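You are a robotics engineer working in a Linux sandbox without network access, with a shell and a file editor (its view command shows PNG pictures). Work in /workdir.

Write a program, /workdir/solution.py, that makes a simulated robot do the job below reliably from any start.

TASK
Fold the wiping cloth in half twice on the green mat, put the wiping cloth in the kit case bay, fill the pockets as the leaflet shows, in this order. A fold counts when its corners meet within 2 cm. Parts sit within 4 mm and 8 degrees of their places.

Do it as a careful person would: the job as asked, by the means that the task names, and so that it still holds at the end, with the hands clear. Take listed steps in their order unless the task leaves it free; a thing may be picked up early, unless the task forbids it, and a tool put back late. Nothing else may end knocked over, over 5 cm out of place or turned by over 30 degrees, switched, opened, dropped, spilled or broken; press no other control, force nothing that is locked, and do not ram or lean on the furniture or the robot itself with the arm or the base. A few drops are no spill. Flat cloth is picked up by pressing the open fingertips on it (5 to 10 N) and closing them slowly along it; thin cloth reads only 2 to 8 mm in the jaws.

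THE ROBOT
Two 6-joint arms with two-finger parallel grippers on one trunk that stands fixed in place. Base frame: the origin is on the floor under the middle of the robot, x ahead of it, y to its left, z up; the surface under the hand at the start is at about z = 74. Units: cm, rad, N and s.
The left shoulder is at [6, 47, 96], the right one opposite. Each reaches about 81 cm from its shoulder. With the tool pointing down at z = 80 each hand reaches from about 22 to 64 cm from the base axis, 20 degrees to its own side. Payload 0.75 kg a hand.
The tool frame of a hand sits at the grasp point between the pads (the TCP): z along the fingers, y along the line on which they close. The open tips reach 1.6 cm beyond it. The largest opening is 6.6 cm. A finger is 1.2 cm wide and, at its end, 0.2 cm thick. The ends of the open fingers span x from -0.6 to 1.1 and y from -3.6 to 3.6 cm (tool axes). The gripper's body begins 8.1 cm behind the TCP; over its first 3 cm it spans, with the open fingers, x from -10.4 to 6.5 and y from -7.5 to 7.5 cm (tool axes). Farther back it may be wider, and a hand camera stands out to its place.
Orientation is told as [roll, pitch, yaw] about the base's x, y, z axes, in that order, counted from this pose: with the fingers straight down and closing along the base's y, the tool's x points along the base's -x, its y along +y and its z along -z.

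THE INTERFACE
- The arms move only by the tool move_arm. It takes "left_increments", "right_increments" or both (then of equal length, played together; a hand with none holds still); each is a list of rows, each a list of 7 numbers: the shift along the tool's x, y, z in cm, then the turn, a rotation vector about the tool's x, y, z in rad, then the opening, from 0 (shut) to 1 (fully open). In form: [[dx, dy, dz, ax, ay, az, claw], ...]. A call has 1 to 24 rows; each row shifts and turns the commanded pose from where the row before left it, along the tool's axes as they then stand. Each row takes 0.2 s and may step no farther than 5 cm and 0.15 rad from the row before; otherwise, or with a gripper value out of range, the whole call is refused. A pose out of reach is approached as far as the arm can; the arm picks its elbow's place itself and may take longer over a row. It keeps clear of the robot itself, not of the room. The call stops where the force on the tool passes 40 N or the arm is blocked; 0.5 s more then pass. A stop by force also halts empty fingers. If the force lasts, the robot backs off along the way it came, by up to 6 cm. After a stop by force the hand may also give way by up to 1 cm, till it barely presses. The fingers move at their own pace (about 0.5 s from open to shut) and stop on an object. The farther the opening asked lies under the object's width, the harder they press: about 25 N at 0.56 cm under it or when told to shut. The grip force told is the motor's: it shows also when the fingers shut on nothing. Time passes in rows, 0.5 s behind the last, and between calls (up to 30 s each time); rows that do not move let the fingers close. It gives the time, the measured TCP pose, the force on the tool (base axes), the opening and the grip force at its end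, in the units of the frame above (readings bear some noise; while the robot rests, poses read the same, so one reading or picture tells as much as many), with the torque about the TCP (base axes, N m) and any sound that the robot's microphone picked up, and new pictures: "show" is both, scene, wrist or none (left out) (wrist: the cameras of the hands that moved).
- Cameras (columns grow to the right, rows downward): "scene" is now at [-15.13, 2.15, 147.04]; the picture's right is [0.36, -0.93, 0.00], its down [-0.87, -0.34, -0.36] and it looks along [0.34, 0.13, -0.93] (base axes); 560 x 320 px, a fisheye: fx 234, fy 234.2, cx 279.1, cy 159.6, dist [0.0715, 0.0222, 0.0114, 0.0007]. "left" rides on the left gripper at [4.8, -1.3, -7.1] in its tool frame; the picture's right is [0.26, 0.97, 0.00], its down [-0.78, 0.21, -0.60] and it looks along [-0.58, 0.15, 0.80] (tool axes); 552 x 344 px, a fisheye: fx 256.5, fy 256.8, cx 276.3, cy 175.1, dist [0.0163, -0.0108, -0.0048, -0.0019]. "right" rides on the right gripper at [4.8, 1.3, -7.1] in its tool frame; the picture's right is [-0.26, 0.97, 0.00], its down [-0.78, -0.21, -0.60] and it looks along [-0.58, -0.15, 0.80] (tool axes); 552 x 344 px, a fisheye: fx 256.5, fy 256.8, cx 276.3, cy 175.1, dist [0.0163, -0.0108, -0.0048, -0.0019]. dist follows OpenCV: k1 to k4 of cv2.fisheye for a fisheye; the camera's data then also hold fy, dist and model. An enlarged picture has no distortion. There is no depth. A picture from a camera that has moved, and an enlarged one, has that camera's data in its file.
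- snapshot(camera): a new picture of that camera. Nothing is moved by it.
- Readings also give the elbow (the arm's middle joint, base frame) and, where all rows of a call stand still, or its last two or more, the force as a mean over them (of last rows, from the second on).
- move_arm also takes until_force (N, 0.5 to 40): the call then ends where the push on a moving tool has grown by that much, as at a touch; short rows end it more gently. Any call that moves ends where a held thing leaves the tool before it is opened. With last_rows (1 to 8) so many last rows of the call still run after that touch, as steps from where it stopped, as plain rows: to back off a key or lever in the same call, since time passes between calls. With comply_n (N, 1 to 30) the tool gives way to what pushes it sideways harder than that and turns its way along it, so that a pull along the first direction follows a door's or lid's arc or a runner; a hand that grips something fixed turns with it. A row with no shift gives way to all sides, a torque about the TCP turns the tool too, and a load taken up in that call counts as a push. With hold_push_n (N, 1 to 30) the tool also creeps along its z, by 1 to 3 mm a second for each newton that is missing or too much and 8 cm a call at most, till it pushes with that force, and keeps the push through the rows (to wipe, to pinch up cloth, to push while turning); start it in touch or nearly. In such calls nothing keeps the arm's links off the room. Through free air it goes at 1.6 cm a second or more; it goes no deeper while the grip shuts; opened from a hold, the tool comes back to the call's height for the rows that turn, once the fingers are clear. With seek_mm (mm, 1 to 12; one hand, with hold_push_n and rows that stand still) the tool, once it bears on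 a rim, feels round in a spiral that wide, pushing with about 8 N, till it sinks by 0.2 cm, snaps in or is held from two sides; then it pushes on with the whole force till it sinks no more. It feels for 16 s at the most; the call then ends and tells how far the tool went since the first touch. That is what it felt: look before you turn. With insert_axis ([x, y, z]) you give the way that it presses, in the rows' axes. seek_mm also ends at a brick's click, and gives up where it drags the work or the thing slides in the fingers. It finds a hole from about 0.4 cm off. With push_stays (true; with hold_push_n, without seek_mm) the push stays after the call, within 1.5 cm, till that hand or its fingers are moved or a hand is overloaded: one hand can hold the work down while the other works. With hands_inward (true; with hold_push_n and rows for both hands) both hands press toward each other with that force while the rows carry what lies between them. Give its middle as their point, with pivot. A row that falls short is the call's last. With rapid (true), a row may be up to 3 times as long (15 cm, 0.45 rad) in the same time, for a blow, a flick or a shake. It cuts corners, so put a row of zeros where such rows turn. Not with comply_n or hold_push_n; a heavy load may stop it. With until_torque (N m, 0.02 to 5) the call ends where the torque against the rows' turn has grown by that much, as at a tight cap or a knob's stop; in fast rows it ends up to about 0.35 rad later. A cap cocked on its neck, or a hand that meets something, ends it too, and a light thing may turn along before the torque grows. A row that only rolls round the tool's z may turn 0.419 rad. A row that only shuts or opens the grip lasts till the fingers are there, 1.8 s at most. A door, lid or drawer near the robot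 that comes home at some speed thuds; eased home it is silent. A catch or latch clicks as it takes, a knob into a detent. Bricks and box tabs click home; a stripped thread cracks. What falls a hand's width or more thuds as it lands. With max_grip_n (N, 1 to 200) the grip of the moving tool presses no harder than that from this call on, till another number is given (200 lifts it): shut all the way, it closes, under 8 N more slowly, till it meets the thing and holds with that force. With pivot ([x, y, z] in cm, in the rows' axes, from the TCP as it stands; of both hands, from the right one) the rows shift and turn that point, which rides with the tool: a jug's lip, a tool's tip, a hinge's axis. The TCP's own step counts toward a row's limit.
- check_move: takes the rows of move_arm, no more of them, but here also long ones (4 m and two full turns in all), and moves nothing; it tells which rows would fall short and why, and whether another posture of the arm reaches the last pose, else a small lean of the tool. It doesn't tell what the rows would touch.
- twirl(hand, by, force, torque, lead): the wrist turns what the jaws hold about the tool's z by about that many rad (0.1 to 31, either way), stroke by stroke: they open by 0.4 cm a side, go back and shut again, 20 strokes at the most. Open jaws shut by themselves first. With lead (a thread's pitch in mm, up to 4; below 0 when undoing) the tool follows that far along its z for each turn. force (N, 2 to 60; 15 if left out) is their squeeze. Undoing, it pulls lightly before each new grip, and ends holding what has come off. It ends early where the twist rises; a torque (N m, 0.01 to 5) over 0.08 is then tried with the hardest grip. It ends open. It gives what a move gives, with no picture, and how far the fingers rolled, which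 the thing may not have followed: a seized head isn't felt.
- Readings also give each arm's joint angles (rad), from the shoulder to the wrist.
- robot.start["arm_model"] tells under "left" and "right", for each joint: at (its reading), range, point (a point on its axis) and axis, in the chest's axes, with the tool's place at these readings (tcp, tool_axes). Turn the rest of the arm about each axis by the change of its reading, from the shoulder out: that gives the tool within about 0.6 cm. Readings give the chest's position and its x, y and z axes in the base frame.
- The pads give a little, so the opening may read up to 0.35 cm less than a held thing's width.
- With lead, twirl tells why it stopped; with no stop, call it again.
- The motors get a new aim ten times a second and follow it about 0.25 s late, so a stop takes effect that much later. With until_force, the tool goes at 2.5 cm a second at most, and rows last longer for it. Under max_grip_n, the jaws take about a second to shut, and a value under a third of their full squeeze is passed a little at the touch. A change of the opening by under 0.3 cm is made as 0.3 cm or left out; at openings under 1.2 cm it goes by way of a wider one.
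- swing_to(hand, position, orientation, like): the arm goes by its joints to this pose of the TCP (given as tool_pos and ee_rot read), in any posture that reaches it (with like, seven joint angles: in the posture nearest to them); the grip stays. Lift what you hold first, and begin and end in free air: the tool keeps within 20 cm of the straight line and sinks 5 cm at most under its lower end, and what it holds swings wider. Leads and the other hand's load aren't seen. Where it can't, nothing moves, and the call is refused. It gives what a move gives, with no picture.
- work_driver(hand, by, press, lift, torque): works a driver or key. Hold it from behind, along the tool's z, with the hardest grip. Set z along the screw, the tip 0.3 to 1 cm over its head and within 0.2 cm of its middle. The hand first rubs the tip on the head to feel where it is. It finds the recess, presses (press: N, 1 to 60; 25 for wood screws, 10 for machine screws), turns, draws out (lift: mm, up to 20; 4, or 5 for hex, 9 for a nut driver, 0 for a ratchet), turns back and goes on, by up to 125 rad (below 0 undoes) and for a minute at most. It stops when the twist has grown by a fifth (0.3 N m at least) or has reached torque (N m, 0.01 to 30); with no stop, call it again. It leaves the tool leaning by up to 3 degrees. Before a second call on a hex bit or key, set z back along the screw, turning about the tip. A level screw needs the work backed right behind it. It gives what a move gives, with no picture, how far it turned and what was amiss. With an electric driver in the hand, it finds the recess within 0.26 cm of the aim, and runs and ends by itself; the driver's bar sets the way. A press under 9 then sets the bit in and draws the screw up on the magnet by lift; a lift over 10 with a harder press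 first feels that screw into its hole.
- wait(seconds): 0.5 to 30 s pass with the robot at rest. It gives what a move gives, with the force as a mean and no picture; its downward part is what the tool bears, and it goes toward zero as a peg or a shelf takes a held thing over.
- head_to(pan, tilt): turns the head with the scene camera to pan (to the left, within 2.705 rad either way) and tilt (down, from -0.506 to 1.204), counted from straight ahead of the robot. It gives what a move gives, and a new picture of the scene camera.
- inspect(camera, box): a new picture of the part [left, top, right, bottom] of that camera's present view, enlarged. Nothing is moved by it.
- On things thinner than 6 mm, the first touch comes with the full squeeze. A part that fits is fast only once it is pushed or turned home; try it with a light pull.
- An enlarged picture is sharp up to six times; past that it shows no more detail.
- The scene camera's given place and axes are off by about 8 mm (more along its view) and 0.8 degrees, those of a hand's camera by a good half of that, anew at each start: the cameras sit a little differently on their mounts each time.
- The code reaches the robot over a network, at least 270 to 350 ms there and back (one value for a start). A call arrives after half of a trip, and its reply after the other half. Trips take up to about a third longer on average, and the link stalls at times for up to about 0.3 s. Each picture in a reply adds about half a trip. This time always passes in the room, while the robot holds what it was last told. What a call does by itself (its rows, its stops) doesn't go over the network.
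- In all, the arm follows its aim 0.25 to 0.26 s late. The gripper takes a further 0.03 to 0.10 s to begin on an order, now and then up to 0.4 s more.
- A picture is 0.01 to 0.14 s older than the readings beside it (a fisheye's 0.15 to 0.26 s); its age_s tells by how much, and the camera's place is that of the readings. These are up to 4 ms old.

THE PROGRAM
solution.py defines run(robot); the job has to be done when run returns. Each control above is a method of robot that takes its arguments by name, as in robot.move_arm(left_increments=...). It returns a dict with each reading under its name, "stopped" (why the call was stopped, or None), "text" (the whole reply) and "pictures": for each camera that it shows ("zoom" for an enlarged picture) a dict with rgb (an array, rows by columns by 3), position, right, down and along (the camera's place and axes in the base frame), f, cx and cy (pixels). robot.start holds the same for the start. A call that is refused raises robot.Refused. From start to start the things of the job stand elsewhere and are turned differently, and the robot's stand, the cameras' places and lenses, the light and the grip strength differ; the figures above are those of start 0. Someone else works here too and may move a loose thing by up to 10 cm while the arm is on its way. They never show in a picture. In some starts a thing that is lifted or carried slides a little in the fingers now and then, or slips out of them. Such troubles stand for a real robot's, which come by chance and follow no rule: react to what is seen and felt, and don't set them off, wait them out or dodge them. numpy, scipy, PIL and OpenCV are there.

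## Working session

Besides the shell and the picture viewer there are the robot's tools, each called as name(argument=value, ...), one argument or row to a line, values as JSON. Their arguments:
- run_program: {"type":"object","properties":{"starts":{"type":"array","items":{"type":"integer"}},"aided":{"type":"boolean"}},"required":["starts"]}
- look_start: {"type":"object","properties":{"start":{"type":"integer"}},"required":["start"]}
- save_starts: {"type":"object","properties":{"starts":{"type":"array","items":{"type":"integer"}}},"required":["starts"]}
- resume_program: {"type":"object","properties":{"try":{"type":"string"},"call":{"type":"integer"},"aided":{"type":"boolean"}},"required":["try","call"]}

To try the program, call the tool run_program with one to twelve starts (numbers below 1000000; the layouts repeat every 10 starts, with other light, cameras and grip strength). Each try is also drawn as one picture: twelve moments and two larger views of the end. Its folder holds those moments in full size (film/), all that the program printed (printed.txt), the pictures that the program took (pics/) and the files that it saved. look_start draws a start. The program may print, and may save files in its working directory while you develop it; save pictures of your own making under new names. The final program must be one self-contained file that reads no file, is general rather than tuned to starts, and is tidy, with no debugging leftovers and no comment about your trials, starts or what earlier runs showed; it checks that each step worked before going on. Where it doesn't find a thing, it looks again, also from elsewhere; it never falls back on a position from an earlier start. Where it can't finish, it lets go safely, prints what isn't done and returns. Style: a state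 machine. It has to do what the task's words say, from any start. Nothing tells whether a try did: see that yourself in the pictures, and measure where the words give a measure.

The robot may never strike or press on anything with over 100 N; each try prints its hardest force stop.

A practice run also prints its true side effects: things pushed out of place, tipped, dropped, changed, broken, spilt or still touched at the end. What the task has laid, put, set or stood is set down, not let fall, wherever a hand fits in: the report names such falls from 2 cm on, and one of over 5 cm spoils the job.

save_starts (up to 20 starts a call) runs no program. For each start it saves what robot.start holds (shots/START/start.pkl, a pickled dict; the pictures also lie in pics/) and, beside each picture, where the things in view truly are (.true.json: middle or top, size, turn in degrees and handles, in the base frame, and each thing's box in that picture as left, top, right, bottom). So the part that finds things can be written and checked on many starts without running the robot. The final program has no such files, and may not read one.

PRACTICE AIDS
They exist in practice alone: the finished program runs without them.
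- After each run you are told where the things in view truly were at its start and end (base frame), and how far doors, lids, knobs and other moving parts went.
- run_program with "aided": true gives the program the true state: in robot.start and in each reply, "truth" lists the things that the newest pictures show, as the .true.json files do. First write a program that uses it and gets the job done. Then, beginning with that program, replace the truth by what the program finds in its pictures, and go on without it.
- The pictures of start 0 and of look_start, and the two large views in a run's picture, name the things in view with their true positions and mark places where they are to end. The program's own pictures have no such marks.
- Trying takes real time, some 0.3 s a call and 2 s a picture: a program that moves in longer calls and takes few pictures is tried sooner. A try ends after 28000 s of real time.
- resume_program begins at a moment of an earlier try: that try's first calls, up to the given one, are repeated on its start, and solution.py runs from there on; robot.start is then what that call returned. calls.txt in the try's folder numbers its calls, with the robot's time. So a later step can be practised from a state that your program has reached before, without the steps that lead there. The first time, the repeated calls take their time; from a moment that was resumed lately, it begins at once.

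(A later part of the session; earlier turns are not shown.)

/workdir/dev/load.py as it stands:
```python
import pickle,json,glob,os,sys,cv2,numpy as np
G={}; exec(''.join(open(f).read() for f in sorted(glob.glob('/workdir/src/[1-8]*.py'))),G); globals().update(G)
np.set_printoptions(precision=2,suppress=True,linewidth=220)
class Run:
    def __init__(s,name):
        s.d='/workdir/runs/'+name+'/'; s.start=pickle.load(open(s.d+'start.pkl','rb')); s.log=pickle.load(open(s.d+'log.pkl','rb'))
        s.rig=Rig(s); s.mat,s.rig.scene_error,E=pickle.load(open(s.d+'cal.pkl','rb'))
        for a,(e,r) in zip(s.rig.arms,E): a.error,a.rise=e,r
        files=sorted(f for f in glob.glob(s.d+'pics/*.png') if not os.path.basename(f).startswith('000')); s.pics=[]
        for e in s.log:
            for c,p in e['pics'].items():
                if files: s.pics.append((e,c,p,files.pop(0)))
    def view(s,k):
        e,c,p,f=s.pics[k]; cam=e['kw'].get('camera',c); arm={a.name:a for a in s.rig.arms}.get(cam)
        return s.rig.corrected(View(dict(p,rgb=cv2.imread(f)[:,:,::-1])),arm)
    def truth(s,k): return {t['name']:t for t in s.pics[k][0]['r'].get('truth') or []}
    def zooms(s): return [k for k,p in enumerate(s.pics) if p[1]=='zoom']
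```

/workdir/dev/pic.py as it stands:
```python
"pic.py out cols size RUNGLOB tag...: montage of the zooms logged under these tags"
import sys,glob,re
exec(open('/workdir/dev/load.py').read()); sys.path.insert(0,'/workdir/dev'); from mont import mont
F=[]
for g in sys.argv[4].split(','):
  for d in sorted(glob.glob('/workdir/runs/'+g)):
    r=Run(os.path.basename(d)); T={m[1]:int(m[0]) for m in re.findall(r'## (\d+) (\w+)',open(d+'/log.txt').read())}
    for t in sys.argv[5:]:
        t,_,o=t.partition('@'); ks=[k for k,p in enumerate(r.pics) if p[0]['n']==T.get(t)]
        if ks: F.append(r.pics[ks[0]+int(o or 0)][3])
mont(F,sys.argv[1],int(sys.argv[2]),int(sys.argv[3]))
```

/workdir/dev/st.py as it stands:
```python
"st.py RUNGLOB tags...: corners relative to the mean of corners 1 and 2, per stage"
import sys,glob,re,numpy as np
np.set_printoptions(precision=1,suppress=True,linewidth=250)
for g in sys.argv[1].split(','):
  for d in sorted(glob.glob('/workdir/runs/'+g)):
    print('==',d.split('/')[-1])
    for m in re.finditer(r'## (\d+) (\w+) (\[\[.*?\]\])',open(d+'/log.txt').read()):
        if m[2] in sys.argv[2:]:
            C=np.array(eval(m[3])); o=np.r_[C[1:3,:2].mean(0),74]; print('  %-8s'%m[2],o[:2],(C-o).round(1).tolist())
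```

run_program(
  starts=[201,211,222,233,245,256,268,279,281,293,305,316],
  aided=true,
)

```text
start 201: the program ran to its end; ended at 256 s after 134 calls; force stops 0; side effects: none; picture: runs/030_start201/film.png
truly, at the start (base frame, cm): wiping cloth middle [48.6, -0.1, 74.1], its own corners [[30.6, 15.3, 74.1], [33.2, -16.9, 74.1], [65.5, -14.9, 74.1], [62.9, 17.3, 74.1]], 100% lying open; green mat top [48.5, 0.0, 74.0], turned -90.0 degrees; kit case bay top [41.4, -34.6, 74.4], turned -110.0 degrees; kit case middle [46.9, -36.6, 76.0], turned -110.0 degrees; air duster can middle [58.2, 45.7, 78.8], turned 67.0 degrees; swab tube middle [27.6, 26.1, 78.2], turned 11.0 degrees; solvent bottle middle [38.5, 38.1, 78.2], turned -166.0 degrees; grease stick middle [49.1, 36.4, 77.7], turned -159.0 degrees; wipes box middle [48.0, 29.0, 76.9], turned 17.0 degrees; ferrule cleaner middle [68.4, 27.1, 78.0], turned -70.0 degrees; eye loupe middle [55.3, 38.1, 76.5], turned -148.0 degrees; dust cap pot middle [63.0, 27.1, 76.5], turned -57.0 degrees
truly, at the end (base frame, cm): wiping cloth middle [40.6, -36.6, 74.9], its own corners [[35.4, -26.9, 74.9], [37.4, -26.6, 74.5], [37.5, -26.4, 74.6], [37.6, -26.2, 75.2]], 28% lying open; green mat top [48.5, 0.0, 74.0], turned -90.0 degrees; kit case bay top [40.4, -35.5, 74.4], turned -109.0 degrees; kit case middle [45.9, -37.4, 76.0], turned -109.0 degrees; air duster can middle [58.2, 45.7, 78.8], turned 67.0 degrees; swab tube middle [27.6, 26.1, 78.2], turned 11.0 degrees; solvent bottle middle [38.5, 38.1, 78.2], turned -166.0 degrees; grease stick middle [49.1, 36.4, 77.7], turned -159.0 degrees; wipes box middle [48.0, 29.0, 76.9], turned 17.0 degrees; ferrule cleaner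 middle [68.4, 27.1, 78.0], turned -70.0 degrees; eye loupe middle [55.3, 38.1, 76.5], turned -148.0 degrees; dust cap pot middle [63.0, 27.1, 76.5], turned -57.0 degrees; black coax jumper middle [34.1, -59.0, 74.3]; black coax plug middle [42.7, -56.6, 74.7], turned 86.0 degrees; black coax plug middle [42.7, -61.4, 74.7], turned 85.0 degrees; yellow coax plug middle [50.3, -56.6, 74.7], turned -93.0 degrees

start 211: the program ran to its end; ended at 267 s after 134 calls; force stops 0; side effects: none; picture: runs/030_start211/film.png
truly, at the start (base frame, cm): wiping cloth middle [48.6, -0.1, 74.1], its own corners [[30.6, 15.3, 74.1], [33.2, -16.9, 74.1], [65.5, -14.9, 74.1], [62.9, 17.3, 74.1]], 100% lying open; green mat top [48.5, 0.0, 74.0], turned -90.0 degrees; kit case bay top [41.4, -34.6, 74.4], turned -110.0 degrees; kit case middle [46.9, -36.6, 76.0], turned -110.0 degrees; air duster can middle [58.2, 45.7, 78.8], turned 67.0 degrees; swab tube middle [27.6, 26.1, 78.2], turned 11.0 degrees; solvent bottle middle [38.5, 38.1, 78.2], turned -166.0 degrees; grease stick middle [49.1, 36.4, 77.7], turned -159.0 degrees; wipes box middle [48.0, 29.0, 76.9], turned 17.0 degrees; ferrule cleaner middle [68.4, 27.1, 78.0], turned -70.0 degrees; eye loupe middle [55.3, 38.1, 76.5], turned -148.0 degrees; dust cap pot middle [63.0, 27.1, 76.5], turned -57.0 degrees
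truly, at the end (base frame, cm): wiping cloth middle [39.8, -36.0, 75.2], its own corners [[32.5, -30.2, 76.8], [35.4, -25.9, 74.5], [34.5, -26.2, 74.5], [34.3, -27.2, 75.3]], 28% lying open; green mat top [48.5, 0.0, 74.0], turned -90.0 degrees; kit case bay top [41.4, -34.6, 74.4], turned -110.0 degrees; kit case middle [46.9, -36.6, 76.0], turned -110.0 degrees; air duster can middle [58.2, 45.7, 78.8], turned 67.0 degrees; swab tube middle [27.6, 26.1, 78.2], turned 11.0 degrees; solvent bottle middle [38.5, 38.1, 78.2], turned -166.0 degrees; grease stick middle [49.1, 36.4, 77.7], turned -159.0 degrees; wipes box middle [48.0, 29.0, 76.9], turned 17.0 degrees; ferrule cleaner middle [68.4, 27.1, 78.0], turned -70.0 degrees; eye loupe middle [55.3, 38.1, 76.5], turned -148.0 degrees; dust cap pot middle [63.0, 27.1, 76.5], turned -57.0 degrees; black coax jumper middle [34.1, -59.0, 74.3]; black coax plug middle [42.7, -56.6, 74.7], turned 86.0 degrees; black coax plug middle [42.7, -61.4, 74.7], turned 85.0 degrees; yellow coax plug middle [50.3, -56.6, 74.7], turned -93.0 degrees

start 222: the program ran to its end; ended at 282 s after 134 calls; force stops 0; side effects: none; picture: runs/030_start222/film.png
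truly, at the start (base frame, cm): wiping cloth middle [46.5, 2.5, 74.1], its own corners [[28.0, 17.2, 74.1], [31.8, -14.9, 74.1], [63.9, -11.7, 74.1], [60.1, 20.4, 74.1]], 100% lying open; green mat top [48.5, 0.0, 74.0], turned -90.0 degrees; kit case bay top [45.9, -32.8, 74.4], turned -87.0 degrees; kit case middle [51.8, -32.4, 76.0], turned -87.0 degrees; air duster can middle [33.8, 42.9, 78.8], turned 108.0 degrees; swab tube middle [44.9, 26.8, 78.2], turned 20.0 degrees; solvent bottle middle [50.8, 31.5, 78.2], turned 27.0 degrees; grease stick middle [67.7, 42.3, 77.7], turned 81.0 degrees; wipes box middle [47.7, 41.3, 76.9], turned -134.0 degrees; ferrule cleaner middle [68.7, 27.5, 78.0], turned 110.0 degrees; eye loupe middle [54.2, 44.1, 76.5], turned -32.0 degrees; dust cap pot middle [31.2, 31.9, 76.5], turned -146.0 degrees
truly, at the end (base frame, cm): wiping cloth middle [45.5, -33.5, 75.1], its own corners [[35.9, -28.9, 74.9], [40.6, -27.8, 74.5], [38.7, -24.4, 74.5], [36.8, -26.9, 74.7]], 29% lying open; green mat top [48.5, 0.0, 74.0], turned -90.0 degrees; kit case bay top [45.8, -32.8, 74.4], turned -87.0 degrees; kit case middle [51.7, -32.5, 76.0], turned -87.0 degrees; air duster can middle [33.8, 42.9, 78.8], turned 108.0 degrees; swab tube middle [44.9, 26.8, 78.2], turned 20.0 degrees; solvent bottle middle [50.8, 31.5, 78.2], turned 27.0 degrees; grease stick middle [67.7, 42.3, 77.7], turned 81.0 degrees; wipes box middle [47.7, 41.3, 76.9], turned -134.0 degrees; ferrule cleaner middle [68.7, 27.5, 78.0], turned 110.0 degrees; eye loupe middle [54.2, 44.1, 76.5], turned -32.0 degrees; dust cap pot middle [31.2, 31.9, 76.5], turned -146.0 degrees; black coax jumper middle [34.1, -59.0, 74.3]; black coax plug middle [42.7, -56.6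, 74.7], turned 86.0 degrees; black coax plug middle [42.7, -61.4, 74.7], turned 85.0 degrees; yellow coax plug middle [50.3, -56.6, 74.7], turned -93.0 degrees

start 233: the program ran to its end; ended at 259 s after 135 calls; force stops 1, the hardest at 40 N; side effects: none; picture: runs/030_start233/film.png
truly, at the start (base frame, cm): wiping cloth middle [39.8, 6.1, 74.1], its own corners [[24.3, 23.9, 74.1], [22.4, -8.4, 74.1], [54.5, -10.9, 74.1], [56.5, 21.3, 74.1]], 100% lying open; green mat top [43.5, 5.0, 74.0], turned -90.0 degrees; kit case bay top [40.2, -36.2, 74.4], turned -89.0 degrees; kit case middle [46.1, -36.2, 76.0], turned -89.0 degrees; air duster can middle [51.9, 37.9, 78.8], turned -20.0 degrees; swab tube middle [30.0, 34.2, 78.2], turned 108.0 degrees; solvent bottle middle [65.4, 30.3, 78.2], turned 106.0 degrees; grease stick middle [59.5, 32.1, 77.7], turned -95.0 degrees; wipes box middle [35.9, 50.6, 76.9], turned -119.0 degrees; ferrule cleaner middle [23.8, 36.1, 78.0], turned 35.0 degrees; eye loupe middle [42.4, 40.3, 76.5], turned 45.0 degrees; dust cap pot middle [68.0, 43.3, 76.5], turned 7.0 degrees; leaflet middle [75.2, -14.9, 87.3], turned -94.0 degrees
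truly, at the end (base frame, cm): wiping cloth middle [41.1, -37.5, 75.1], its own corners [[33.4, -31.1, 75.5], [33.6, -31.1, 74.5], [33.1, -30.7, 74.7], [33.2, -29.7, 76.0]], 27% lying open; green mat top [43.5, 5.0, 74.0], turned -90.0 degrees; kit case bay top [39.6, -37.2, 74.4], turned -89.0 degrees; kit case middle [45.5, -37.0, 76.0], turned -89.0 degrees; air duster can middle [51.9, 37.9, 78.8], turned -20.0 degrees; swab tube middle [30.0, 34.2, 78.2], turned 108.0 degrees; solvent bottle middle [65.4, 30.3, 78.2], turned 106.0 degrees; grease stick middle [59.5, 32.1, 77.7], turned -95.0 degrees; wipes box middle [35.9, 50.6, 76.9], turned -119.0 degrees; ferrule cleaner middle [23.8, 36.1, 78.0], turned 35.0 degrees; eye loupe middle [42.4, 40.3, 76.5], turned 45.0 degrees; dust cap pot middle [68.0, 43.3, 76.5], turned 7.0 degrees; black coax jumper middle [29.1, -54.0, 74.3]; black coax plug middle [37.7, -56.4, 74.7], turned 85.0 degrees; black coax plug middle [37.7, -51.6, 74.7], turned 86.0 degrees; yellow coax plug middle [45.3, -56.4, 74.7], turned -91.0 degrees

start 245: the program ran to its end; ended at 203 s after 101 calls; force stops 0; side effects: none; picture: runs/030_start245/film.png
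truly, at the start (base frame, cm): wiping cloth middle [51.0, 3.8, 74.1], its own corners [[34.1, 20.3, 74.1], [34.7, -12.0, 74.1], [67.0, -12.1, 74.1], [66.5, 20.2, 74.1]], 100% lying open; green mat top [48.5, 0.0, 74.0], turned -90.0 degrees; kit case bay top [45.5, -30.7, 74.4], turned -175.0 degrees; kit case middle [46.0, -36.6, 76.0], turned -175.0 degrees; air duster can middle [63.5, 35.5, 78.8], turned 47.0 degrees; swab tube middle [46.2, 27.2, 78.2], turned -122.0 degrees; solvent bottle middle [68.9, 28.1, 78.2], turned 156.0 degrees; grease stick middle [70.5, 36.6, 77.7], turned -84.0 degrees; wipes box middle [50.7, 36.4, 76.9], turned 174.0 degrees; ferrule cleaner middle [32.8, 40.3, 78.0], turned -67.0 degrees; eye loupe middle [73.7, 21.3, 76.5], turned -116.0 degrees; dust cap pot middle [35.2, 29.7, 76.5], turned 148.0 degrees
truly, at the end (base frame, cm): wiping cloth middle [44.5, -30.4, 75.3], its own corners [[44.9, -36.0, 77.1], [36.0, -23.4, 74.5], [35.8, -23.5, 74.6], [37.4, -22.9, 75.9]], 25% lying open; green mat top [48.5, 0.0, 74.0], turned -90.0 degrees; kit case bay top [45.5, -30.7, 74.4], turned -175.0 degrees; kit case middle [46.0, -36.6, 76.0], turned -175.0 degrees; air duster can middle [63.5, 35.5, 78.8], turned 47.0 degrees; swab tube middle [46.2, 27.2, 78.2], turned -122.0 degrees; solvent bottle middle [68.9, 28.1, 78.2], turned 156.0 degrees; grease stick middle [70.5, 36.6, 77.7], turned -84.0 degrees; wipes box middle [50.7, 36.4, 76.9], turned 174.0 degrees; ferrule cleaner middle [32.8, 40.3, 78.0], turned -67.0 degrees; eye loupe middle [73.7, 21.3, 76.5], turned -116.0 degrees; dust cap pot middle [35.2, 29.7, 76.5], turned 148.0 degrees; black coax jumper middle [34.1, -59.0, 74.3]; black coax plug middle [42.7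, -56.6, 74.7], turned 86.0 degrees; black coax plug middle [42.7, -61.4, 74.7], turned 85.0 degrees; yellow coax plug middle [50.3, -56.6, 74.7], turned -93.0 degrees

start 256: the program ran to its end; ended at 211 s after 101 calls; force stops 0; side effects: none; picture: runs/030_start256/film.png
truly, at the start (base frame, cm): wiping cloth middle [43.2, 8.7, 74.1], its own corners [[24.7, 23.4, 74.1], [28.5, -8.7, 74.1], [60.6, -5.4, 74.1], [56.8, 26.6, 74.1]], 100% lying open; green mat top [43.5, 5.0, 74.0], turned -90.0 degrees; kit case bay top [38.0, -32.7, 74.4], turned -91.0 degrees; kit case middle [43.9, -32.8, 76.0], turned -91.0 degrees; air duster can middle [29.5, 54.3, 78.8], turned -9.0 degrees; swab tube middle [46.1, 38.1, 78.2], turned -157.0 degrees; solvent bottle middle [63.3, 42.7, 78.2], turned -18.0 degrees; grease stick middle [50.5, 29.3, 77.7], turned -138.0 degrees; wipes box middle [54.1, 36.0, 76.9], turned -44.0 degrees; ferrule cleaner middle [27.6, 43.0, 78.0], turned -79.0 degrees; eye loupe middle [36.3, 33.0, 76.5], turned 168.0 degrees; dust cap pot middle [27.9, 32.9, 76.5], turned 120.0 degrees
truly, at the end (base frame, cm): wiping cloth middle [38.6, -27.9, 76.1], its own corners [[30.3, -38.9, 74.5], [31.4, -20.5, 76.8], [37.1, -15.3, 74.1], [35.3, -17.7, 79.6]], 35% lying open; green mat top [43.5, 5.0, 74.0], turned -90.0 degrees; kit case bay top [37.8, -32.9, 74.4], turned -91.0 degrees; kit case middle [43.7, -33.0, 76.0], turned -91.0 degrees; air duster can middle [29.5, 54.3, 78.8], turned -9.0 degrees; swab tube middle [46.1, 38.1, 78.2], turned -157.0 degrees; solvent bottle middle [63.3, 42.7, 78.2], turned -18.0 degrees; grease stick middle [50.5, 29.3, 77.7], turned -138.0 degrees; wipes box middle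 [54.1, 36.0, 76.9], turned -44.0 degrees; ferrule cleaner middle [27.6, 43.0, 78.0], turned -79.0 degrees; eye loupe middle [36.3, 33.0, 76.5], turned 168.0 degrees; dust cap pot middle [27.9, 32.9, 76.5], turned 120.0 degrees; black coax jumper middle [29.1, -54.0, 74.3]; black coax plug middle [37.7, -56.4, 74.7], turned 85.0 degrees; black coax plug middle [37.7, -51.6, 74.7], turned 86.0 degrees; yellow coax plug middle [45.3, -56.4, 74.7], turned -91.0 degrees

start 268: the program ran to its end; ended at 251 s after 123 calls; force stops 0; side effects: none; picture: runs/030_start268/film.png
truly, at the start (base frame, cm): wiping cloth middle [48.6, -0.1, 74.1], its own corners [[30.6, 15.3, 74.1], [33.2, -16.9, 74.1], [65.5, -14.9, 74.1], [62.9, 17.3, 74.1]], 100% lying open; green mat top [48.5, 0.0, 74.0], turned -90.0 degrees; kit case bay top [41.8, -32.9, 74.4], turned -96.0 degrees; kit case middle [47.6, -33.5, 76.0], turned -96.0 degrees; air duster can middle [44.8, 29.6, 78.8], turned 157.0 degrees; swab tube middle [57.2, 37.9, 78.2], turned 38.0 degrees; solvent bottle middle [71.9, 23.8, 78.2], turned -29.0 degrees; grease stick middle [65.0, 27.0, 77.7], turned -102.0 degrees; wipes box middle [45.1, 46.9, 76.9], turned 16.0 degrees; ferrule cleaner middle [29.2, 33.0, 78.0], turned -178.0 degrees; eye loupe middle [36.5, 38.9, 76.5], turned -155.0 degrees; dust cap pot middle [30.0, 27.2, 76.5], turned 41.0 degrees
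truly, at the end (base frame, cm): wiping cloth middle [40.6, -35.6, 75.0], its own corners [[33.1, -27.9, 75.0], [35.0, -26.7, 74.5], [34.7, -26.8, 74.6], [36.6, -25.4, 75.1]], 28% lying open; green mat top [48.5, 0.0, 74.0], turned -90.0 degrees; kit case bay top [41.3, -33.7, 74.4], turned -95.0 degrees; kit case middle [47.1, -34.2, 76.0], turned -95.0 degrees; air duster can middle [44.8, 29.6, 78.8], turned 157.0 degrees; swab tube middle [57.2, 37.9, 78.2], turned 38.0 degrees; solvent bottle middle [71.9, 23.8, 78.2], turned -29.0 degrees; grease stick middle [65.0, 27.0, 77.7], turned -102.0 degrees; wipes box middle [45.1, 46.9, 76.9], turned 16.0 degrees; ferrule cleaner middle [29.2, 33.0, 78.0], turned -178.0 degrees; eye loupe middle [36.5, 38.9, 76.5], turned -155.0 degrees; dust cap pot middle [30.0, 27.2, 76.5], turned 41.0 degrees; black coax jumper middle [34.1, -59.0, 74.3]; black coax plug middle [42.7, -56.6, 74.7], turned 86.0 degrees; black coax plug middle [42.7, -61.4, 74.7], turned 85.0 degrees; yellow coax plug middle [50.3, -56.6, 74.7], turned -93.0 degrees

start 279: the program ran to its end; ended at 235 s after 124 calls; force stops 1, the hardest at 40 N; side effects: none; picture: runs/030_start279/film.png
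truly, at the start (base frame, cm): wiping cloth middle [44.6, -0.9, 74.1], its own corners [[30.2, 17.8, 74.1], [26.3, -14.3, 74.1], [58.3, -18.8, 74.1], [62.2, 13.3, 74.1]], 100% lying open; green mat top [48.5, 0.0, 74.0], turned -90.0 degrees; kit case bay top [42.7, -38.0, 74.4], turned -76.0 degrees; kit case middle [48.4, -36.5, 76.0], turned -76.0 degrees; air duster can middle [39.9, 27.9, 78.8], turned 179.0 degrees; swab tube middle [34.0, 39.7, 78.2], turned -139.0 degrees; solvent bottle middle [31.2, 33.3, 78.2], turned 16.0 degrees; grease stick middle [50.8, 37.9, 77.7], turned -91.0 degrees; wipes box middle [58.6, 46.1, 76.9], turned -178.0 degrees; ferrule cleaner middle [54.2, 30.2, 78.0], turned -49.0 degrees; eye loupe middle [75.4, 21.2, 76.5], turned -29.0 degrees; dust cap pot middle [40.5, 35.8, 76.5], turned -48.0 degrees
truly, at the end (base frame, cm): wiping cloth middle [42.8, -40.7, 74.9], its own corners [[32.9, -37.8, 74.7], [33.5, -34.3, 74.5], [33.7, -34.2, 74.7], [35.5, -35.4, 77.0]], 29% lying open; green mat top [48.5, 0.0, 74.0], turned -90.0 degrees; kit case bay top [42.6, -39.8, 74.4], turned -74.0 degrees; kit case middle [48.3, -38.1, 76.0], turned -74.0 degrees; air duster can middle [39.9, 27.9, 78.8], turned 179.0 degrees; swab tube middle [34.0, 39.7, 78.2], turned -139.0 degrees; solvent bottle middle [31.2, 33.3, 78.2], turned 16.0 degrees; grease stick middle [50.8, 37.9, 77.7], turned -91.0 degrees; wipes box middle [58.6, 46.1, 76.9], turned -178.0 degrees; ferrule cleaner middle [54.2, 30.2, 78.0], turned -49.0 degrees; eye loupe middle [75.4, 21.2, 76.5], turned -29.0 degrees; dust cap pot middle [40.5, 35.8, 76.5], turned -48.0 degrees; black coax jumper middle [34.1, -59.0, 74.3]; black coax plug middle [42.7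, -56.6, 74.7], turned 86.0 degrees; black coax plug middle [42.7, -61.4, 74.7], turned 85.0 degrees; yellow coax plug middle [50.3, -56.6, 74.7], turned -93.0 degrees

start 281: the program ran to its end; ended at 258 s after 134 calls; force stops 0; side effects: none; picture: runs/030_start281/film.png
truly, at the start (base frame, cm): wiping cloth middle [48.6, -0.1, 74.1], its own corners [[30.6, 15.4, 74.1], [33.3, -16.9, 74.1], [65.5, -14.9, 74.1], [62.9, 17.3, 74.1]], 100% lying open; green mat top [48.5, 0.0, 74.0], turned -90.0 degrees; kit case bay top [41.4, -34.6, 74.4], turned -110.0 degrees; kit case middle [46.9, -36.6, 76.0], turned -110.0 degrees; air duster can middle [58.2, 45.7, 78.8], turned 67.0 degrees; swab tube middle [27.5, 26.1, 78.2], turned 12.0 degrees; solvent bottle middle [38.4, 38.1, 78.2], turned -166.0 degrees; grease stick middle [49.1, 36.4, 77.7], turned -159.0 degrees; wipes box middle [48.0, 29.0, 76.9], turned 17.0 degrees; ferrule cleaner middle [68.4, 27.1, 78.0], turned -70.0 degrees; eye loupe middle [55.3, 38.1, 76.5], turned -148.0 degrees; dust cap pot middle [63.0, 27.2, 76.5], turned -57.0 degrees
truly, at the end (base frame, cm): wiping cloth middle [42.6, -31.4, 76.2], its own corners [[32.9, -27.6, 75.0], [36.4, -26.2, 74.5], [50.5, -20.8, 74.9], [49.7, -19.2, 77.8]], 31% lying open; green mat top [48.5, 0.0, 74.0], turned -90.0 degrees; kit case bay top [40.6, -35.4, 74.4], turned -109.0 degrees; kit case middle [46.2, -37.3, 76.0], turned -109.0 degrees; air duster can middle [58.2, 45.7, 78.8], turned 67.0 degrees; swab tube middle [27.5, 26.1, 78.2], turned 12.0 degrees; solvent bottle middle [38.4, 38.1, 78.2], turned -166.0 degrees; grease stick middle [49.1, 36.4, 77.7], turned -159.0 degrees; wipes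 box middle [48.0, 29.0, 76.9], turned 17.0 degrees; ferrule cleaner middle [68.4, 27.1, 78.0], turned -70.0 degrees; eye loupe middle [55.3, 38.1, 76.5], turned -148.0 degrees; dust cap pot middle [63.0, 27.2, 76.5], turned -57.0 degrees; black coax jumper middle [34.1, -59.0, 74.3]; black coax plug middle [42.7, -56.6, 74.7], turned 86.0 degrees; black coax plug middle [42.7, -61.4, 74.7], turned 85.0 degrees; yellow coax plug middle [50.3, -56.6, 74.7], turned -93.0 degrees

start 293: the program ran to its end; ended at 253 s after 135 calls; force stops 0; side effects: none; picture: runs/030_start293/film.png
truly, at the start (base frame, cm): wiping cloth middle [39.8, 6.1, 74.1], its own corners [[24.3, 23.9, 74.1], [22.4, -8.4, 74.1], [54.5, -10.9, 74.1], [56.5, 21.3, 74.1]], 100% lying open; green mat top [43.5, 5.0, 74.0], turned -90.0 degrees; kit case bay top [40.2, -36.2, 74.4], turned -89.0 degrees; kit case middle [46.1, -36.2, 76.0], turned -89.0 degrees; air duster can middle [51.9, 37.9, 78.8], turned -20.0 degrees; swab tube middle [30.0, 34.2, 78.2], turned 108.0 degrees; solvent bottle middle [65.4, 30.3, 78.2], turned 106.0 degrees; grease stick middle [59.5, 32.1, 77.7], turned -95.0 degrees; wipes box middle [35.9, 50.6, 76.9], turned -119.0 degrees; ferrule cleaner middle [23.8, 36.1, 78.0], turned 35.0 degrees; eye loupe middle [42.4, 40.3, 76.5], turned 45.0 degrees; dust cap pot middle [68.0, 43.3, 76.5], turned 7.0 degrees
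truly, at the end (base frame, cm): wiping cloth middle [40.8, -37.9, 75.0], its own corners [[32.2, -31.7, 75.6], [34.2, -30.5, 74.5], [33.9, -29.8, 74.6], [33.6, -28.8, 75.0]], 28% lying open; green mat top [43.5, 5.0, 74.0], turned -90.0 degrees; kit case bay top [39.7, -37.3, 74.4], turned -88.0 degrees; kit case middle [45.6, -37.1, 76.0], turned -88.0 degrees; air duster can middle [51.9, 37.9, 78.8], turned -20.0 degrees; swab tube middle [30.0, 34.2, 78.2], turned 108.0 degrees; solvent bottle middle [65.4, 30.3, 78.2], turned 106.0 degrees; grease stick middle [59.5, 32.1, 77.7], turned -95.0 degrees; wipes box middle [35.9, 50.6, 76.9], turned -119.0 degrees; ferrule cleaner middle [23.8, 36.1, 78.0], turned 35.0 degrees; eye loupe middle [42.4, 40.3, 76.5], turned 45.0 degrees; dust cap pot middle [68.0, 43.3, 76.5], turned 7.0 degrees; black coax jumper middle [29.1, -54.0, 74.3]; black coax plug middle [37.7, -56.4, 74.7], turned 85.0 degrees; black coax plug middle [37.7, -51.6, 74.7], turned 86.0 degrees; yellow coax plug middle [45.3, -56.4, 74.7], turned -91.0 degrees

start 305: the program ran to its end; ended at 258 s after 134 calls; force stops 0; side effects: none; picture: runs/030_start305/film.png
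truly, at the start (base frame, cm): wiping cloth middle [51.0, 3.8, 74.1], its own corners [[34.1, 20.3, 74.1], [34.7, -12.0, 74.1], [67.0, -12.0, 74.1], [66.4, 20.3, 74.1]], 100% lying open; green mat top [48.5, 0.0, 74.0], turned -90.0 degrees; kit case bay top [45.5, -30.7, 74.4], turned -175.0 degrees; kit case middle [46.0, -36.5, 76.0], turned -175.0 degrees; air duster can middle [63.5, 35.6, 78.8], turned 47.0 degrees; swab tube middle [46.2, 27.2, 78.2], turned -122.0 degrees; solvent bottle middle [68.9, 28.1, 78.2], turned 156.0 degrees; grease stick middle [70.5, 36.7, 77.7], turned -84.0 degrees; wipes box middle [50.7, 36.4, 76.9], turned 174.0 degrees; ferrule cleaner middle [32.7, 40.3, 78.0], turned -67.0 degrees; eye loupe middle [73.7, 21.3, 76.5], turned -116.0 degrees; dust cap pot middle [35.1, 29.7, 76.5], turned 148.0 degrees
truly, at the end (base frame, cm): wiping cloth middle [45.0, -32.2, 74.9], its own corners [[36.0, -26.0, 74.8], [37.8, -23.6, 74.7], [37.7, -24.4, 74.7], [38.0, -24.6, 75.1]], 28% lying open; green mat top [48.5, 0.0, 74.0], turned -90.0 degrees; kit case bay top [45.1, -32.8, 74.4], turned -175.0 degrees; kit case middle [45.6, -38.7, 76.0], turned -175.0 degrees; air duster can middle [63.5, 35.6, 78.8], turned 47.0 degrees; swab tube middle [46.2, 27.2, 78.2], turned -122.0 degrees; solvent bottle middle [68.9, 28.1, 78.2], turned 156.0 degrees; grease stick middle [70.5, 36.7, 77.7], turned -84.0 degrees; wipes box middle [50.7, 36.4, 76.9], turned 174.0 degrees; ferrule cleaner middle [32.7, 40.3, 78.0], turned -67.0 degrees; eye loupe middle [73.7, 21.3, 76.5], turned -116.0 degrees; dust cap pot middle [35.1, 29.7, 76.5], turned 148.0 degrees; black coax jumper middle [34.1, -59.0, 74.3]; black coax plug middle [42.7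, -56.6, 74.7], turned 86.0 degrees; black coax plug middle [42.7, -61.4, 74.7], turned 85.0 degrees; yellow coax plug middle [50.3, -56.6, 74.7], turned -93.0 degrees

start 316: the program ran to its end; ended at 255 s after 134 calls; force stops 0; side effects: none; picture: runs/030_start316/film.png
truly, at the start (base frame, cm): wiping cloth middle [43.2, 8.7, 74.1], its own corners [[24.7, 23.4, 74.1], [28.5, -8.7, 74.1], [60.6, -5.5, 74.1], [56.8, 26.6, 74.1]], 100% lying open; green mat top [43.5, 5.0, 74.0], turned -90.0 degrees; kit case bay top [38.0, -32.7, 74.4], turned -91.0 degrees; kit case middle [43.9, -32.9, 76.0], turned -91.0 degrees; air duster can middle [29.5, 54.3, 78.8], turned -9.0 degrees; swab tube middle [46.2, 38.1, 78.2], turned -157.0 degrees; solvent bottle middle [63.3, 42.7, 78.2], turned -18.0 degrees; grease stick middle [50.5, 29.3, 77.7], turned -138.0 degrees; wipes box middle [54.2, 36.0, 76.9], turned -44.0 degrees; ferrule cleaner middle [27.6, 42.9, 78.0], turned -79.0 degrees; eye loupe middle [36.3, 33.0, 76.5], turned 168.0 degrees; dust cap pot middle [27.9, 32.9, 76.5], turned 120.0 degrees
truly, at the end (base frame, cm): wiping cloth middle [37.8, -33.3, 75.0], its own corners [[28.3, -28.6, 75.8], [30.2, -26.4, 74.5], [30.0, -26.6, 74.6], [29.8, -24.8, 74.6]], 27% lying open; green mat top [43.5, 5.0, 74.0], turned -90.0 degrees; kit case bay top [38.0, -32.7, 74.4], turned -91.0 degrees; kit case middle [43.9, -32.9, 76.0], turned -91.0 degrees; air duster can middle [29.5, 54.3, 78.8], turned -9.0 degrees; swab tube middle [46.2, 38.1, 78.2], turned -157.0 degrees; solvent bottle middle [63.3, 42.7, 78.2], turned -18.0 degrees; grease stick middle [50.5, 29.3, 77.7], turned -138.0 degrees; wipes box middle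 [54.2, 36.0, 76.9], turned -44.0 degrees; ferrule cleaner middle [27.6, 42.9, 78.0], turned -79.0 degrees; eye loupe middle [36.3, 33.0, 76.5], turned 168.0 degrees; dust cap pot middle [27.9, 32.9, 76.5], turned 120.0 degrees; black coax jumper middle [29.1, -54.0, 74.3]; black coax plug middle [37.7, -56.4, 74.7], turned 85.0 degrees; black coax plug middle [37.7, -51.6, 74.7], turned 86.0 degrees; yellow coax plug middle [45.3, -56.4, 74.7], turned -91.0 degrees
```

```bash
cd /workdir; cat > dev/m.sh <<'E'
#!/bin/bash
for d in /workdir/runs/$1_*; do echo "== ${d##*start} $(grep VAR $d/log.txt | tr -d "'{}" | cut -c5-150)"; grep -E "${2:-MISS[2PT3]|!!|Error|Trouble}" $d/log.txt | sed -E 's/, /,/g; s/pairs.*xy/xy/; s/move_arm stopped in//; s/\(the readings.*//' | cut -c1-120 | sed 's/^/   /'; done
E
chmod +x dev/m.sh; dev/m.sh 030; python3 dev/pic.py view/a.png 6 320 '030_*' fold2
```

```text
== 201 op2: 3.8, hem: 3.2, op3: 4.5, high3: 6.8, lead3: 0.65 PS
   MISS2 [[0.4,0.1,1.2],[0.4,0.0,0.1],[-0.4,0.0,0.2],[-0.9,-0.3,0.6]] xy 1.4
   MISSP P [[0.9,-1.2,0.7],[0.4,0.1,0.1],[-0.3,-0.0,0.2],[-0.8,-0.6,0.6]] xy 1.8
   MISSP S [[0.6,-1.8,0.4],[0.3,0.1,0.1],[-0.4,-0.1,0.2],[-0.9,-0.7,0.7]] xy 2.0
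   MISST [[-0.5,1.8,0.3],[-0.4,0.0,0.1],[0.4,-0.0,0.2],[0.9,0.6,0.7]] xy 2.0 -0.11
   MISS3 [[-1.1,1.8,0.9],[-0.1,0.0,0.5],[0.1,-0.0,0.6],[0.3,-0.0,1.2]] xy 2.3 0.28 case [-1.  -0.9  0. ]
== 211 single: 1, inset: 5, op2: 4.6, hem: 3.6, side: 0.2, op3: 6.6, high3: 6.8, lead3: 0.65 PS
   MISS2 [[2.1,0.5,1.7],[0.4,0.1,0.1],[-0.4,-0.0,0.7],[0.2,0.5,1.3]] xy 2.5
   MISSP P [[1.3,0.4,1.0],[0.4,0.1,0.1],[-0.4,-0.0,0.4],[0.1,0.5,0.9]] xy 1.7
   MISSP S [[1.1,-0.5,0.8],[0.4,0.0,0.1],[-0.4,-0.1,0.1],[0.1,0.3,0.7]] xy 1.6
   MISST [[-1.4,0.3,1.0],[-0.4,-0.1,0.1],[0.4,0.1,0.3],[-0.1,-0.3,1.1]] xy 1.9 -0.13
   MISS3 [[-4.7,0.9,2.8],[0.3,-0.4,0.5],[-0.3,0.4,0.5],[-1.3,0.2,1.3]] xy 5.2 0.28 case [0. 0. 0.]
== 222 single: 1, inset: 7.5, op2: 4.6, hem: 3.6, side: 0.2, op3: 4.5, high3: 20, lead3: 0.3 PS
   MISS2 [[3.2,0.6,0.7],[0.5,0.1,0.1],[-0.5,-0.1,0.1],[-0.3,0.3,0.7]] xy 3.7
   MISSP P [[2.4,-0.4,0.8],[0.5,0.1,0.1],[-0.5,-0.1,0.1],[-0.3,0.2,0.6]] xy 2.9
   MISSP S [[2.2,-1.6,0.6],[0.5,0.1,0.1],[-0.5,-0.1,0.1],[-0.3,-0.3,0.7]] xy 3.1
   MISST [[-1.3,1.0,0.8],[-0.5,-0.0,0.1],[0.5,0.0,0.1],[0.2,0.6,0.7]] xy 2.1 -0.11
   MISS3 [[-2.5,3.9,0.9],[-1.8,-0.8,0.5],[1.8,0.8,0.5],[-0.6,2.9,0.7]] xy 5.3 0.29 case [-0.1  0.   0. ]
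== 233 inset: 4, op2: 4.2, hem: 3.4, op3: 4.5, high3: 6.8, lead3: 0.3 PS
   MISS2 [[-0.4,1.1,1.4],[0.4,0.1,0.1],[-0.4,-0.1,0.2],[-1.9,0.3,1.2]] xy 2.3
   MISSP P [[-0.8,0.7,0.8],[0.4,0.1,0.1],[-0.4,-0.2,0.2],[-2.2,0.0,1.0]] xy 2.6
   MISSP S [[-0.9,0.3,0.8],[0.4,0.1,0.1],[-0.4,-0.1,0.2],[-2.2,0.1,0.9]] xy 2.6
   MISST [[1.3,-0.6,0.9],[-0.4,-0.1,0.1],[0.4,0.1,0.2],[2.3,-0.2,1.0]] xy 2.7 -0.04
      !! 122  row 7 (right hand): the force on the tool passed its limit at 40 N 
   MISS3 [[-0.2,-0.0,1.5],[-0.2,-0.2,0.5],[0.2,0.2,0.7],[1.2,0.1,2.0]] xy 1.5 0.27 case [-0.6 -1.   0. ]
== 245 op2: 3.8, hem: 3.2, op3: 6.6, high3: 6.8, lead3: 0.65 SI
   MISS2 [[11.3,9.8,1.4],[0.5,0.1,0.1],[-0.5,-0.2,0.1],[-2.0,0.7,1.2]] xy 16.1
   MISST [[-11.2,-10.1,1.0],[-0.5,-0.1,0.1],[0.5,0.1,0.1],[2.0,-0.7,1.2]] xy 16.2 -0.12
   MISS3 [[-13.3,-7.9,3.1],[0.0,-0.1,0.5],[-0.0,0.1,0.6],[0.4,-1.5,1.9]] xy 15.5 0.25 case [0. 0. 0.]
== 256 single: 1, inset: 5, op2: 4.6, hem: 3.6, side: 0.2, op3: 4.5, high3: 20, lead3: 0.3 SI
   MISS2 [[21.6,-6.3,0.1],[-0.4,0.5,0.1],[0.4,-0.4,0.3],[0.8,1.1,1.1]] xy 23.0
   MISST [[-22.4,3.4,0.1],[0.5,-0.4,0.1],[-0.5,0.4,0.3],[-0.7,-1.2,1.2]] xy 23.2 -0.05
   MISS3 [[-21.1,3.6,0.5],[-2.6,2.8,2.8],[2.6,-2.8,0.1],[0.2,-1.0,5.6]] xy 24.6 0.35 case [-0.2 -0.2  0. ]
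== 268 single: 1, inset: 7.5, op2: 4.6, hem: 3.6, side: 0.2, op3: 4.5, high3: 6.8, lead3: 0.3 SI
   MISS2 [[1.8,1.8,1.6],[0.3,0.1,0.1],[-0.4,-0.1,0.2],[-2.2,1.7,1.2]] xy 4.1
   MISSP S [[1.4,0.9,1.1],[0.4,0.0,0.1],[-0.4,0.0,0.2],[-2.2,1.6,1.1]] xy 3.8
   MISSP I [[-0.2,-1.6,1.9],[0.3,-0.0,0.1],[-0.3,0.0,0.2],[-1.8,2.2,0.7]] xy 4.1
   MISST [[-0.1,1.1,1.5],[-0.3,-0.1,0.1],[0.3,0.1,0.2],[2.6,-1.4,0.6]] xy 3.7 -0.14
   MISS3 [[-1.3,1.6,1.0],[0.1,-0.1,0.5],[-0.1,0.1,0.6],[1.5,-1.6,1.1]] xy 4.3 0.28 case [-0.5 -0.8  0. ]
== 279 inset: 4, op2: 4.2, hem: 3.4, op3: 4.5, high3: 6.8, lead3: 0.65 SI
   MISS2 [[2.4,1.0,0.7],[0.2,-0.0,0.1],[-0.2,0.0,0.2],[1.7,1.8,2.7]] xy 2.8
   MISSP S [[2.3,0.1,0.9],[0.2,-0.0,0.1],[-0.2,0.1,0.2],[1.1,0.7,2.6]] xy 2.6
   MISSP I [[1.6,-1.0,1.4],[0.2,-0.1,0.1],[-0.2,0.2,0.2],[0.9,0.3,2.4]] xy 2.2
   MISST [[-1.7,0.8,1.4],[-0.3,0.1,0.1],[0.3,-0.1,0.1],[-0.8,-0.4,2.4]] xy 2.2 -0.02
      !! 111  row 7 (right hand): the force on the tool passed its limit at 40 N 
   MISS3 [[-3.3,1.6,0.7],[-0.0,0.1,0.5],[0.0,-0.1,0.7],[-1.6,-1.5,3.0]] xy 3.7 0.29 case [-0.1 -1.8  0. ]
== 281 op2: 3.8, hem: 3.2, op3: 4.5, high3: 20, lead3: 0.3 IP
   MISS2 [[1.8,0.4,2.1],[0.3,0.1,0.1],[-0.3,-0.2,0.2],[-0.2,-0.2,0.8]] xy 2.2
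   MISSP I [[-0.9,0.8,1.4],[0.4,0.0,0.1],[-0.4,-0.0,0.2],[-1.1,-0.2,0.2]] xy 1.5
   MISSP P [[-1.0,0.7,0.9],[0.3,0.0,0.1],[-0.3,-0.0,0.2],[-1.1,-0.3,0.2]] xy 1.5
   MISST [[1.0,-0.1,0.8],[-0.3,-0.1,0.1],[0.3,0.1,0.2],[0.8,0.9,0.2]] xy 1.5 0.01
   MISS3 [[-7.5,8.5,1.0],[-4.9,5.7,0.5],[4.9,-5.7,0.9],[6.2,-4.4,3.8]] xy 18.9 0.31 case [-0.8 -0.8  0. ]
== 293 single: 1, inset: 5, op2: 4.6, hem: 3.6, side: 0.2, op3: 4.5, high3: 6.8, lead3: 0.3 IP
      !! 56 move_arm None ['right hand out of reach,approached as far as the arm can: row 6 (row 6: joint 2 at its end (1 i
   MISS2 [[-0.9,1.2,1.8],[0.5,0.1,0.1],[-0.5,-0.2,0.1],[-2.6,0.0,1.0]] xy 3.1
   MISSP I [[0.9,-0.9,3.4],[0.5,0.0,0.1],[-0.5,0.0,0.1],[-2.5,0.5,0.1]] xy 3.7
   MISSP P [[-1.7,-0.2,1.2],[0.5,0.1,0.1],[-0.5,-0.0,0.1],[-2.6,0.1,0.3]] xy 3.1
   MISST [[1.2,1.3,1.1],[-0.3,-0.4,0.1],[0.4,0.3,0.2],[2.2,1.5,0.3]] xy 3.1 -0.55
   MISS3 [[-1.6,1.8,1.6],[-0.4,-0.2,0.5],[0.3,0.1,0.6],[1.3,0.4,1.0]] xy 3.2 0.28 case [-0.5 -1.1  0. ]
== 305 single: 1, inset: 7.5, op2: 4.6, hem: 3.6, side: 0.2, op3: 4.5, high3: 6.8, lead3: 0.65 IP
   MISS2 [[0.8,0.6,1.8],[0.4,0.0,0.1],[-0.4,-0.1,0.1],[-0.7,-0.3,1.1]] xy 1.7
   MISSP I [[-0.2,-0.6,2.0],[0.3,-0.1,0.1],[-0.4,0.1,0.1],[-0.8,-0.1,0.9]] xy 1.1
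   MISSP P [[-0.4,-0.9,0.8],[0.4,-0.0,0.1],[-0.4,0.0,0.2],[-0.7,-0.2,0.6]] xy 1.2
   MISST [[-0.3,1.1,0.9],[-0.4,-0.0,0.1],[0.4,0.0,0.2],[0.6,0.4,0.6]] xy 1.3 -0.06
   MISS3 [[-1.8,1.9,0.8],[0.4,-0.1,0.7],[-0.4,0.1,0.7],[-0.6,-0.2,1.1]] xy 3.0 0.28 case [-0.4 -2.1  0. ]
== 316 inset: 4, op2: 4.2, hem: 3.4, op3: 6.6, high3: 6.8, lead3: 0.65 IP
   MISS2 [[1.5,1.0,1.8],[0.3,0.1,0.1],[-0.3,-0.1,0.2],[-2.5,-0.1,0.1]] xy 4.1
   MISSP I [[1.2,0.1,1.8],[0.4,-0.0,0.1],[-0.3,0.1,0.2],[-2.1,0.8,0.1]] xy 3.5
   MISSP P [[0.8,-0.1,1.4],[0.3,0.0,0.1],[-0.4,0.0,0.2],[-2.2,0.5,0.1]] xy 3.1
   MISST [[-0.7,0.2,1.4],[-0.3,-0.0,0.1],[0.3,0.0,0.2],[2.3,-0.3,0.1]] xy 3.0 -0.01
   MISS3 [[-2.2,1.7,1.8],[0.1,-0.1,0.5],[-0.1,0.1,0.6],[1.7,0.4,0.6]] xy 4.1 0.27 case [0. 0. 0.]
```

View /workdir/view/a.png

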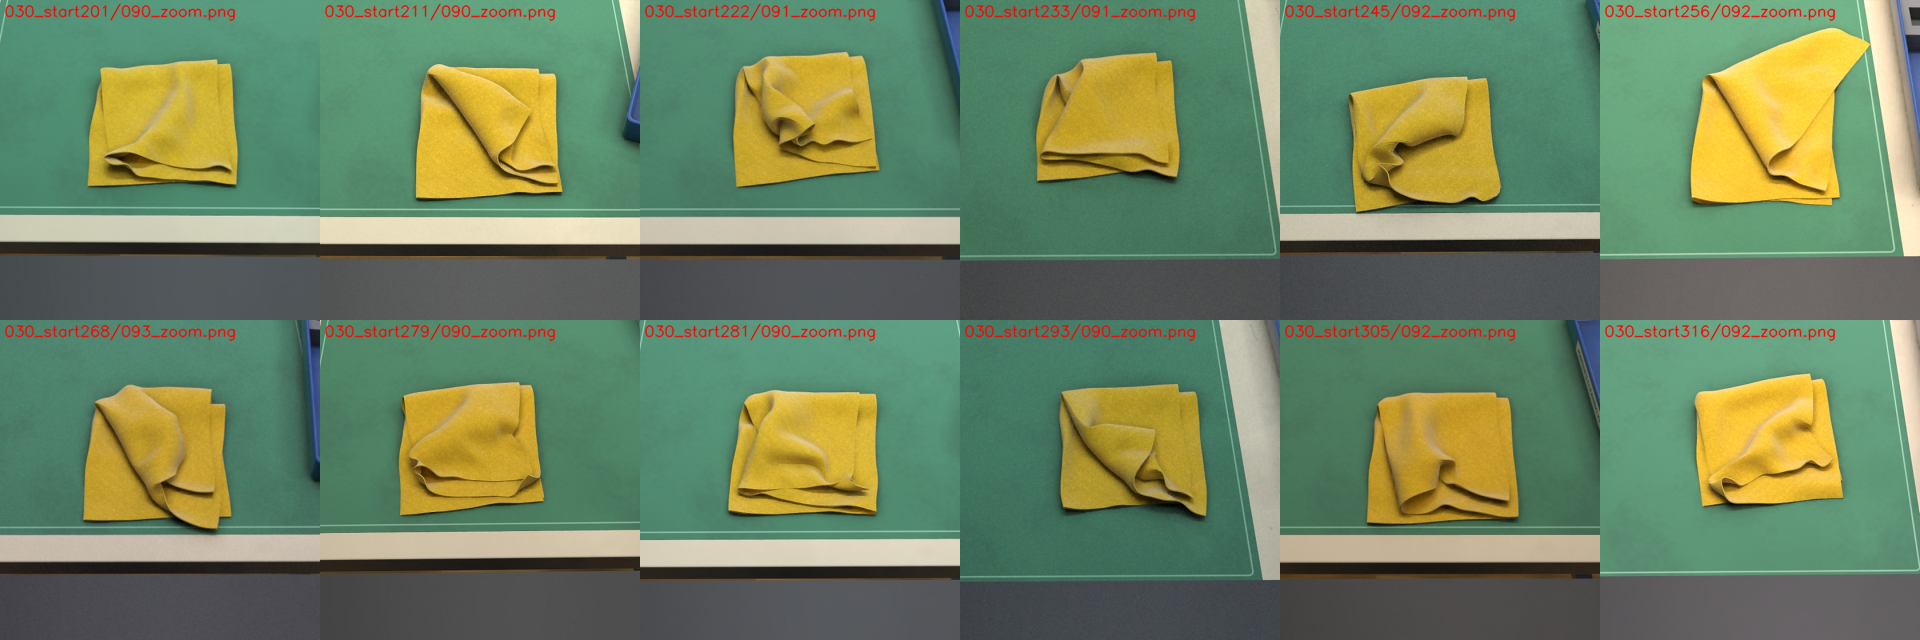

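```bash
cd /workdir; python3 dev/pic.py view/a.png 5 380 '030_start201,030_start233,030_start281,030_start316' postP twisted lift3 in3 bay; python3 dev/st.py 030_start201,030_start233,030_start316,030_start293 twisted lift3 half3 in3 bay; sed -n 120,124p runs/030_start233/calls.txt | cut -c1-200
```

```text
== 030_start201
  twisted  [42.1  0.8] [[-1.9, 0.2, 0.3], [-0.1, -0.4, 0.1], [0.1, 0.4, 0.2], [-0.2, 1.0, 0.7]]
  lift3    [42.3 -0.1] [[-1.9, -0.0, 0.3], [-0.1, -0.4, 0.1], [0.1, 0.4, 0.2], [-0.1, 1.0, 0.7]]
  half3    [ 42.9 -15.7] [[-1.9, -0.2, 0.4], [-0.2, -0.2, 0.1], [0.2, 0.2, 0.1], [0.2, 0.5, 0.2]]
  in3      [ 38.7 -25.6] [[-2.1, -0.4, 0.9], [-0.1, -0.1, 0.5], [0.0, 0.0, 0.6], [0.1, 0.2, 1.2]]
  bay      [ 37.5 -26.5] [[-2.1, -0.4, 0.9], [-0.1, -0.1, 0.5], [0.0, 0.1, 0.6], [0.1, 0.3, 1.2]]
== 030_start233
  twisted  [31.7 -3.1] [[0.6, 1.3, 0.9], [0.1, -0.4, 0.1], [-0.1, 0.4, 0.2], [0.2, 2.3, 1.0]]
  lift3    [31.8 -4. ] [[0.7, 0.8, 1.1], [0.1, -0.4, 0.1], [-0.1, 0.4, 0.2], [0.2, 2.0, 1.5]]
  half3    [ 33.7 -19.1] [[0.7, 0.1, 0.7], [0.1, -0.3, 0.1], [-0.1, 0.3, 0.1], [0.1, 1.8, 0.1]]
  in3      [ 34.  -30.1] [[0.1, -0.6, 1.4], [0.2, -0.2, 0.5], [-0.2, 0.1, 0.7], [-0.2, 1.1, 2.0]]
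  bay      [ 33.4 -30.9] [[0.0, -0.2, 1.5], [0.2, -0.2, 0.5], [-0.2, 0.2, 0.7], [-0.1, 1.2, 2.0]]
== 030_start316
  twisted  [30.4  1.4] [[-0.2, -0.7, 1.4], [0.0, -0.4, 0.1], [0.0, 0.3, 0.2], [0.4, 2.2, 0.1]]
  lift3    [29.6 -0.2] [[-1.1, -1.6, 1.2], [0.0, -0.4, 0.1], [0.0, 0.4, 0.2], [0.2, 2.2, 0.1]]
  half3    [ 30.7 -17.8] [[-2.0, -1.4, 4.9], [0.1, 0.1, 1.7], [-0.1, -0.1, 2.0], [-0.4, 0.6, 0.9]]
  in3      [ 30.1 -27.5] [[-1.8, -2.3, 1.4], [0.2, 0.1, 0.5], [-0.1, -0.1, 0.6], [-0.3, 1.6, 0.5]]
  bay      [ 30.1 -26.5] [[-1.8, -2.1, 1.8], [0.1, 0.1, 0.5], [-0.1, -0.1, 0.6], [-0.3, 1.7, 0.6]]
== 030_start293
  twisted  [32.1 -7.2] [[-1.3, 1.2, 1.1], [0.4, -0.3, 0.1], [-0.3, 0.4, 0.2], [-1.5, 2.2, 0.3]]
  lift3    [31.6 -6.8] [[-0.8, 0.0, 1.3], [0.3, -0.4, 0.1], [-0.3, 0.3, 0.2], [-1.4, 2.0, 0.4]]
  half3    [ 34.5 -18.4] [[-1.7, -0.8, 1.2], [0.1, -0.3, 0.1], [-0.2, 0.4, 0.1], [-0.5, 1.6, 0.1]]
  in3      [ 34.6 -29.8] [[-1.8, -1.6, 1.6], [0.1, -0.4, 0.5], [-0.1, 0.4, 0.6], [-0.5, 1.4, 1.0]]
  bay      [ 34.  -30.1] [[-1.8, -1.6, 1.6], [0.2, -0.4, 0.5], [-0.1, 0.3, 0.6], [-0.4, 1.3, 1.0]]
120 231.3 s move_arm
121 233.8 s move_arm
122 235.9 s move_arm
123 237.4 s move_arm
124 239.4 s move_arm
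```

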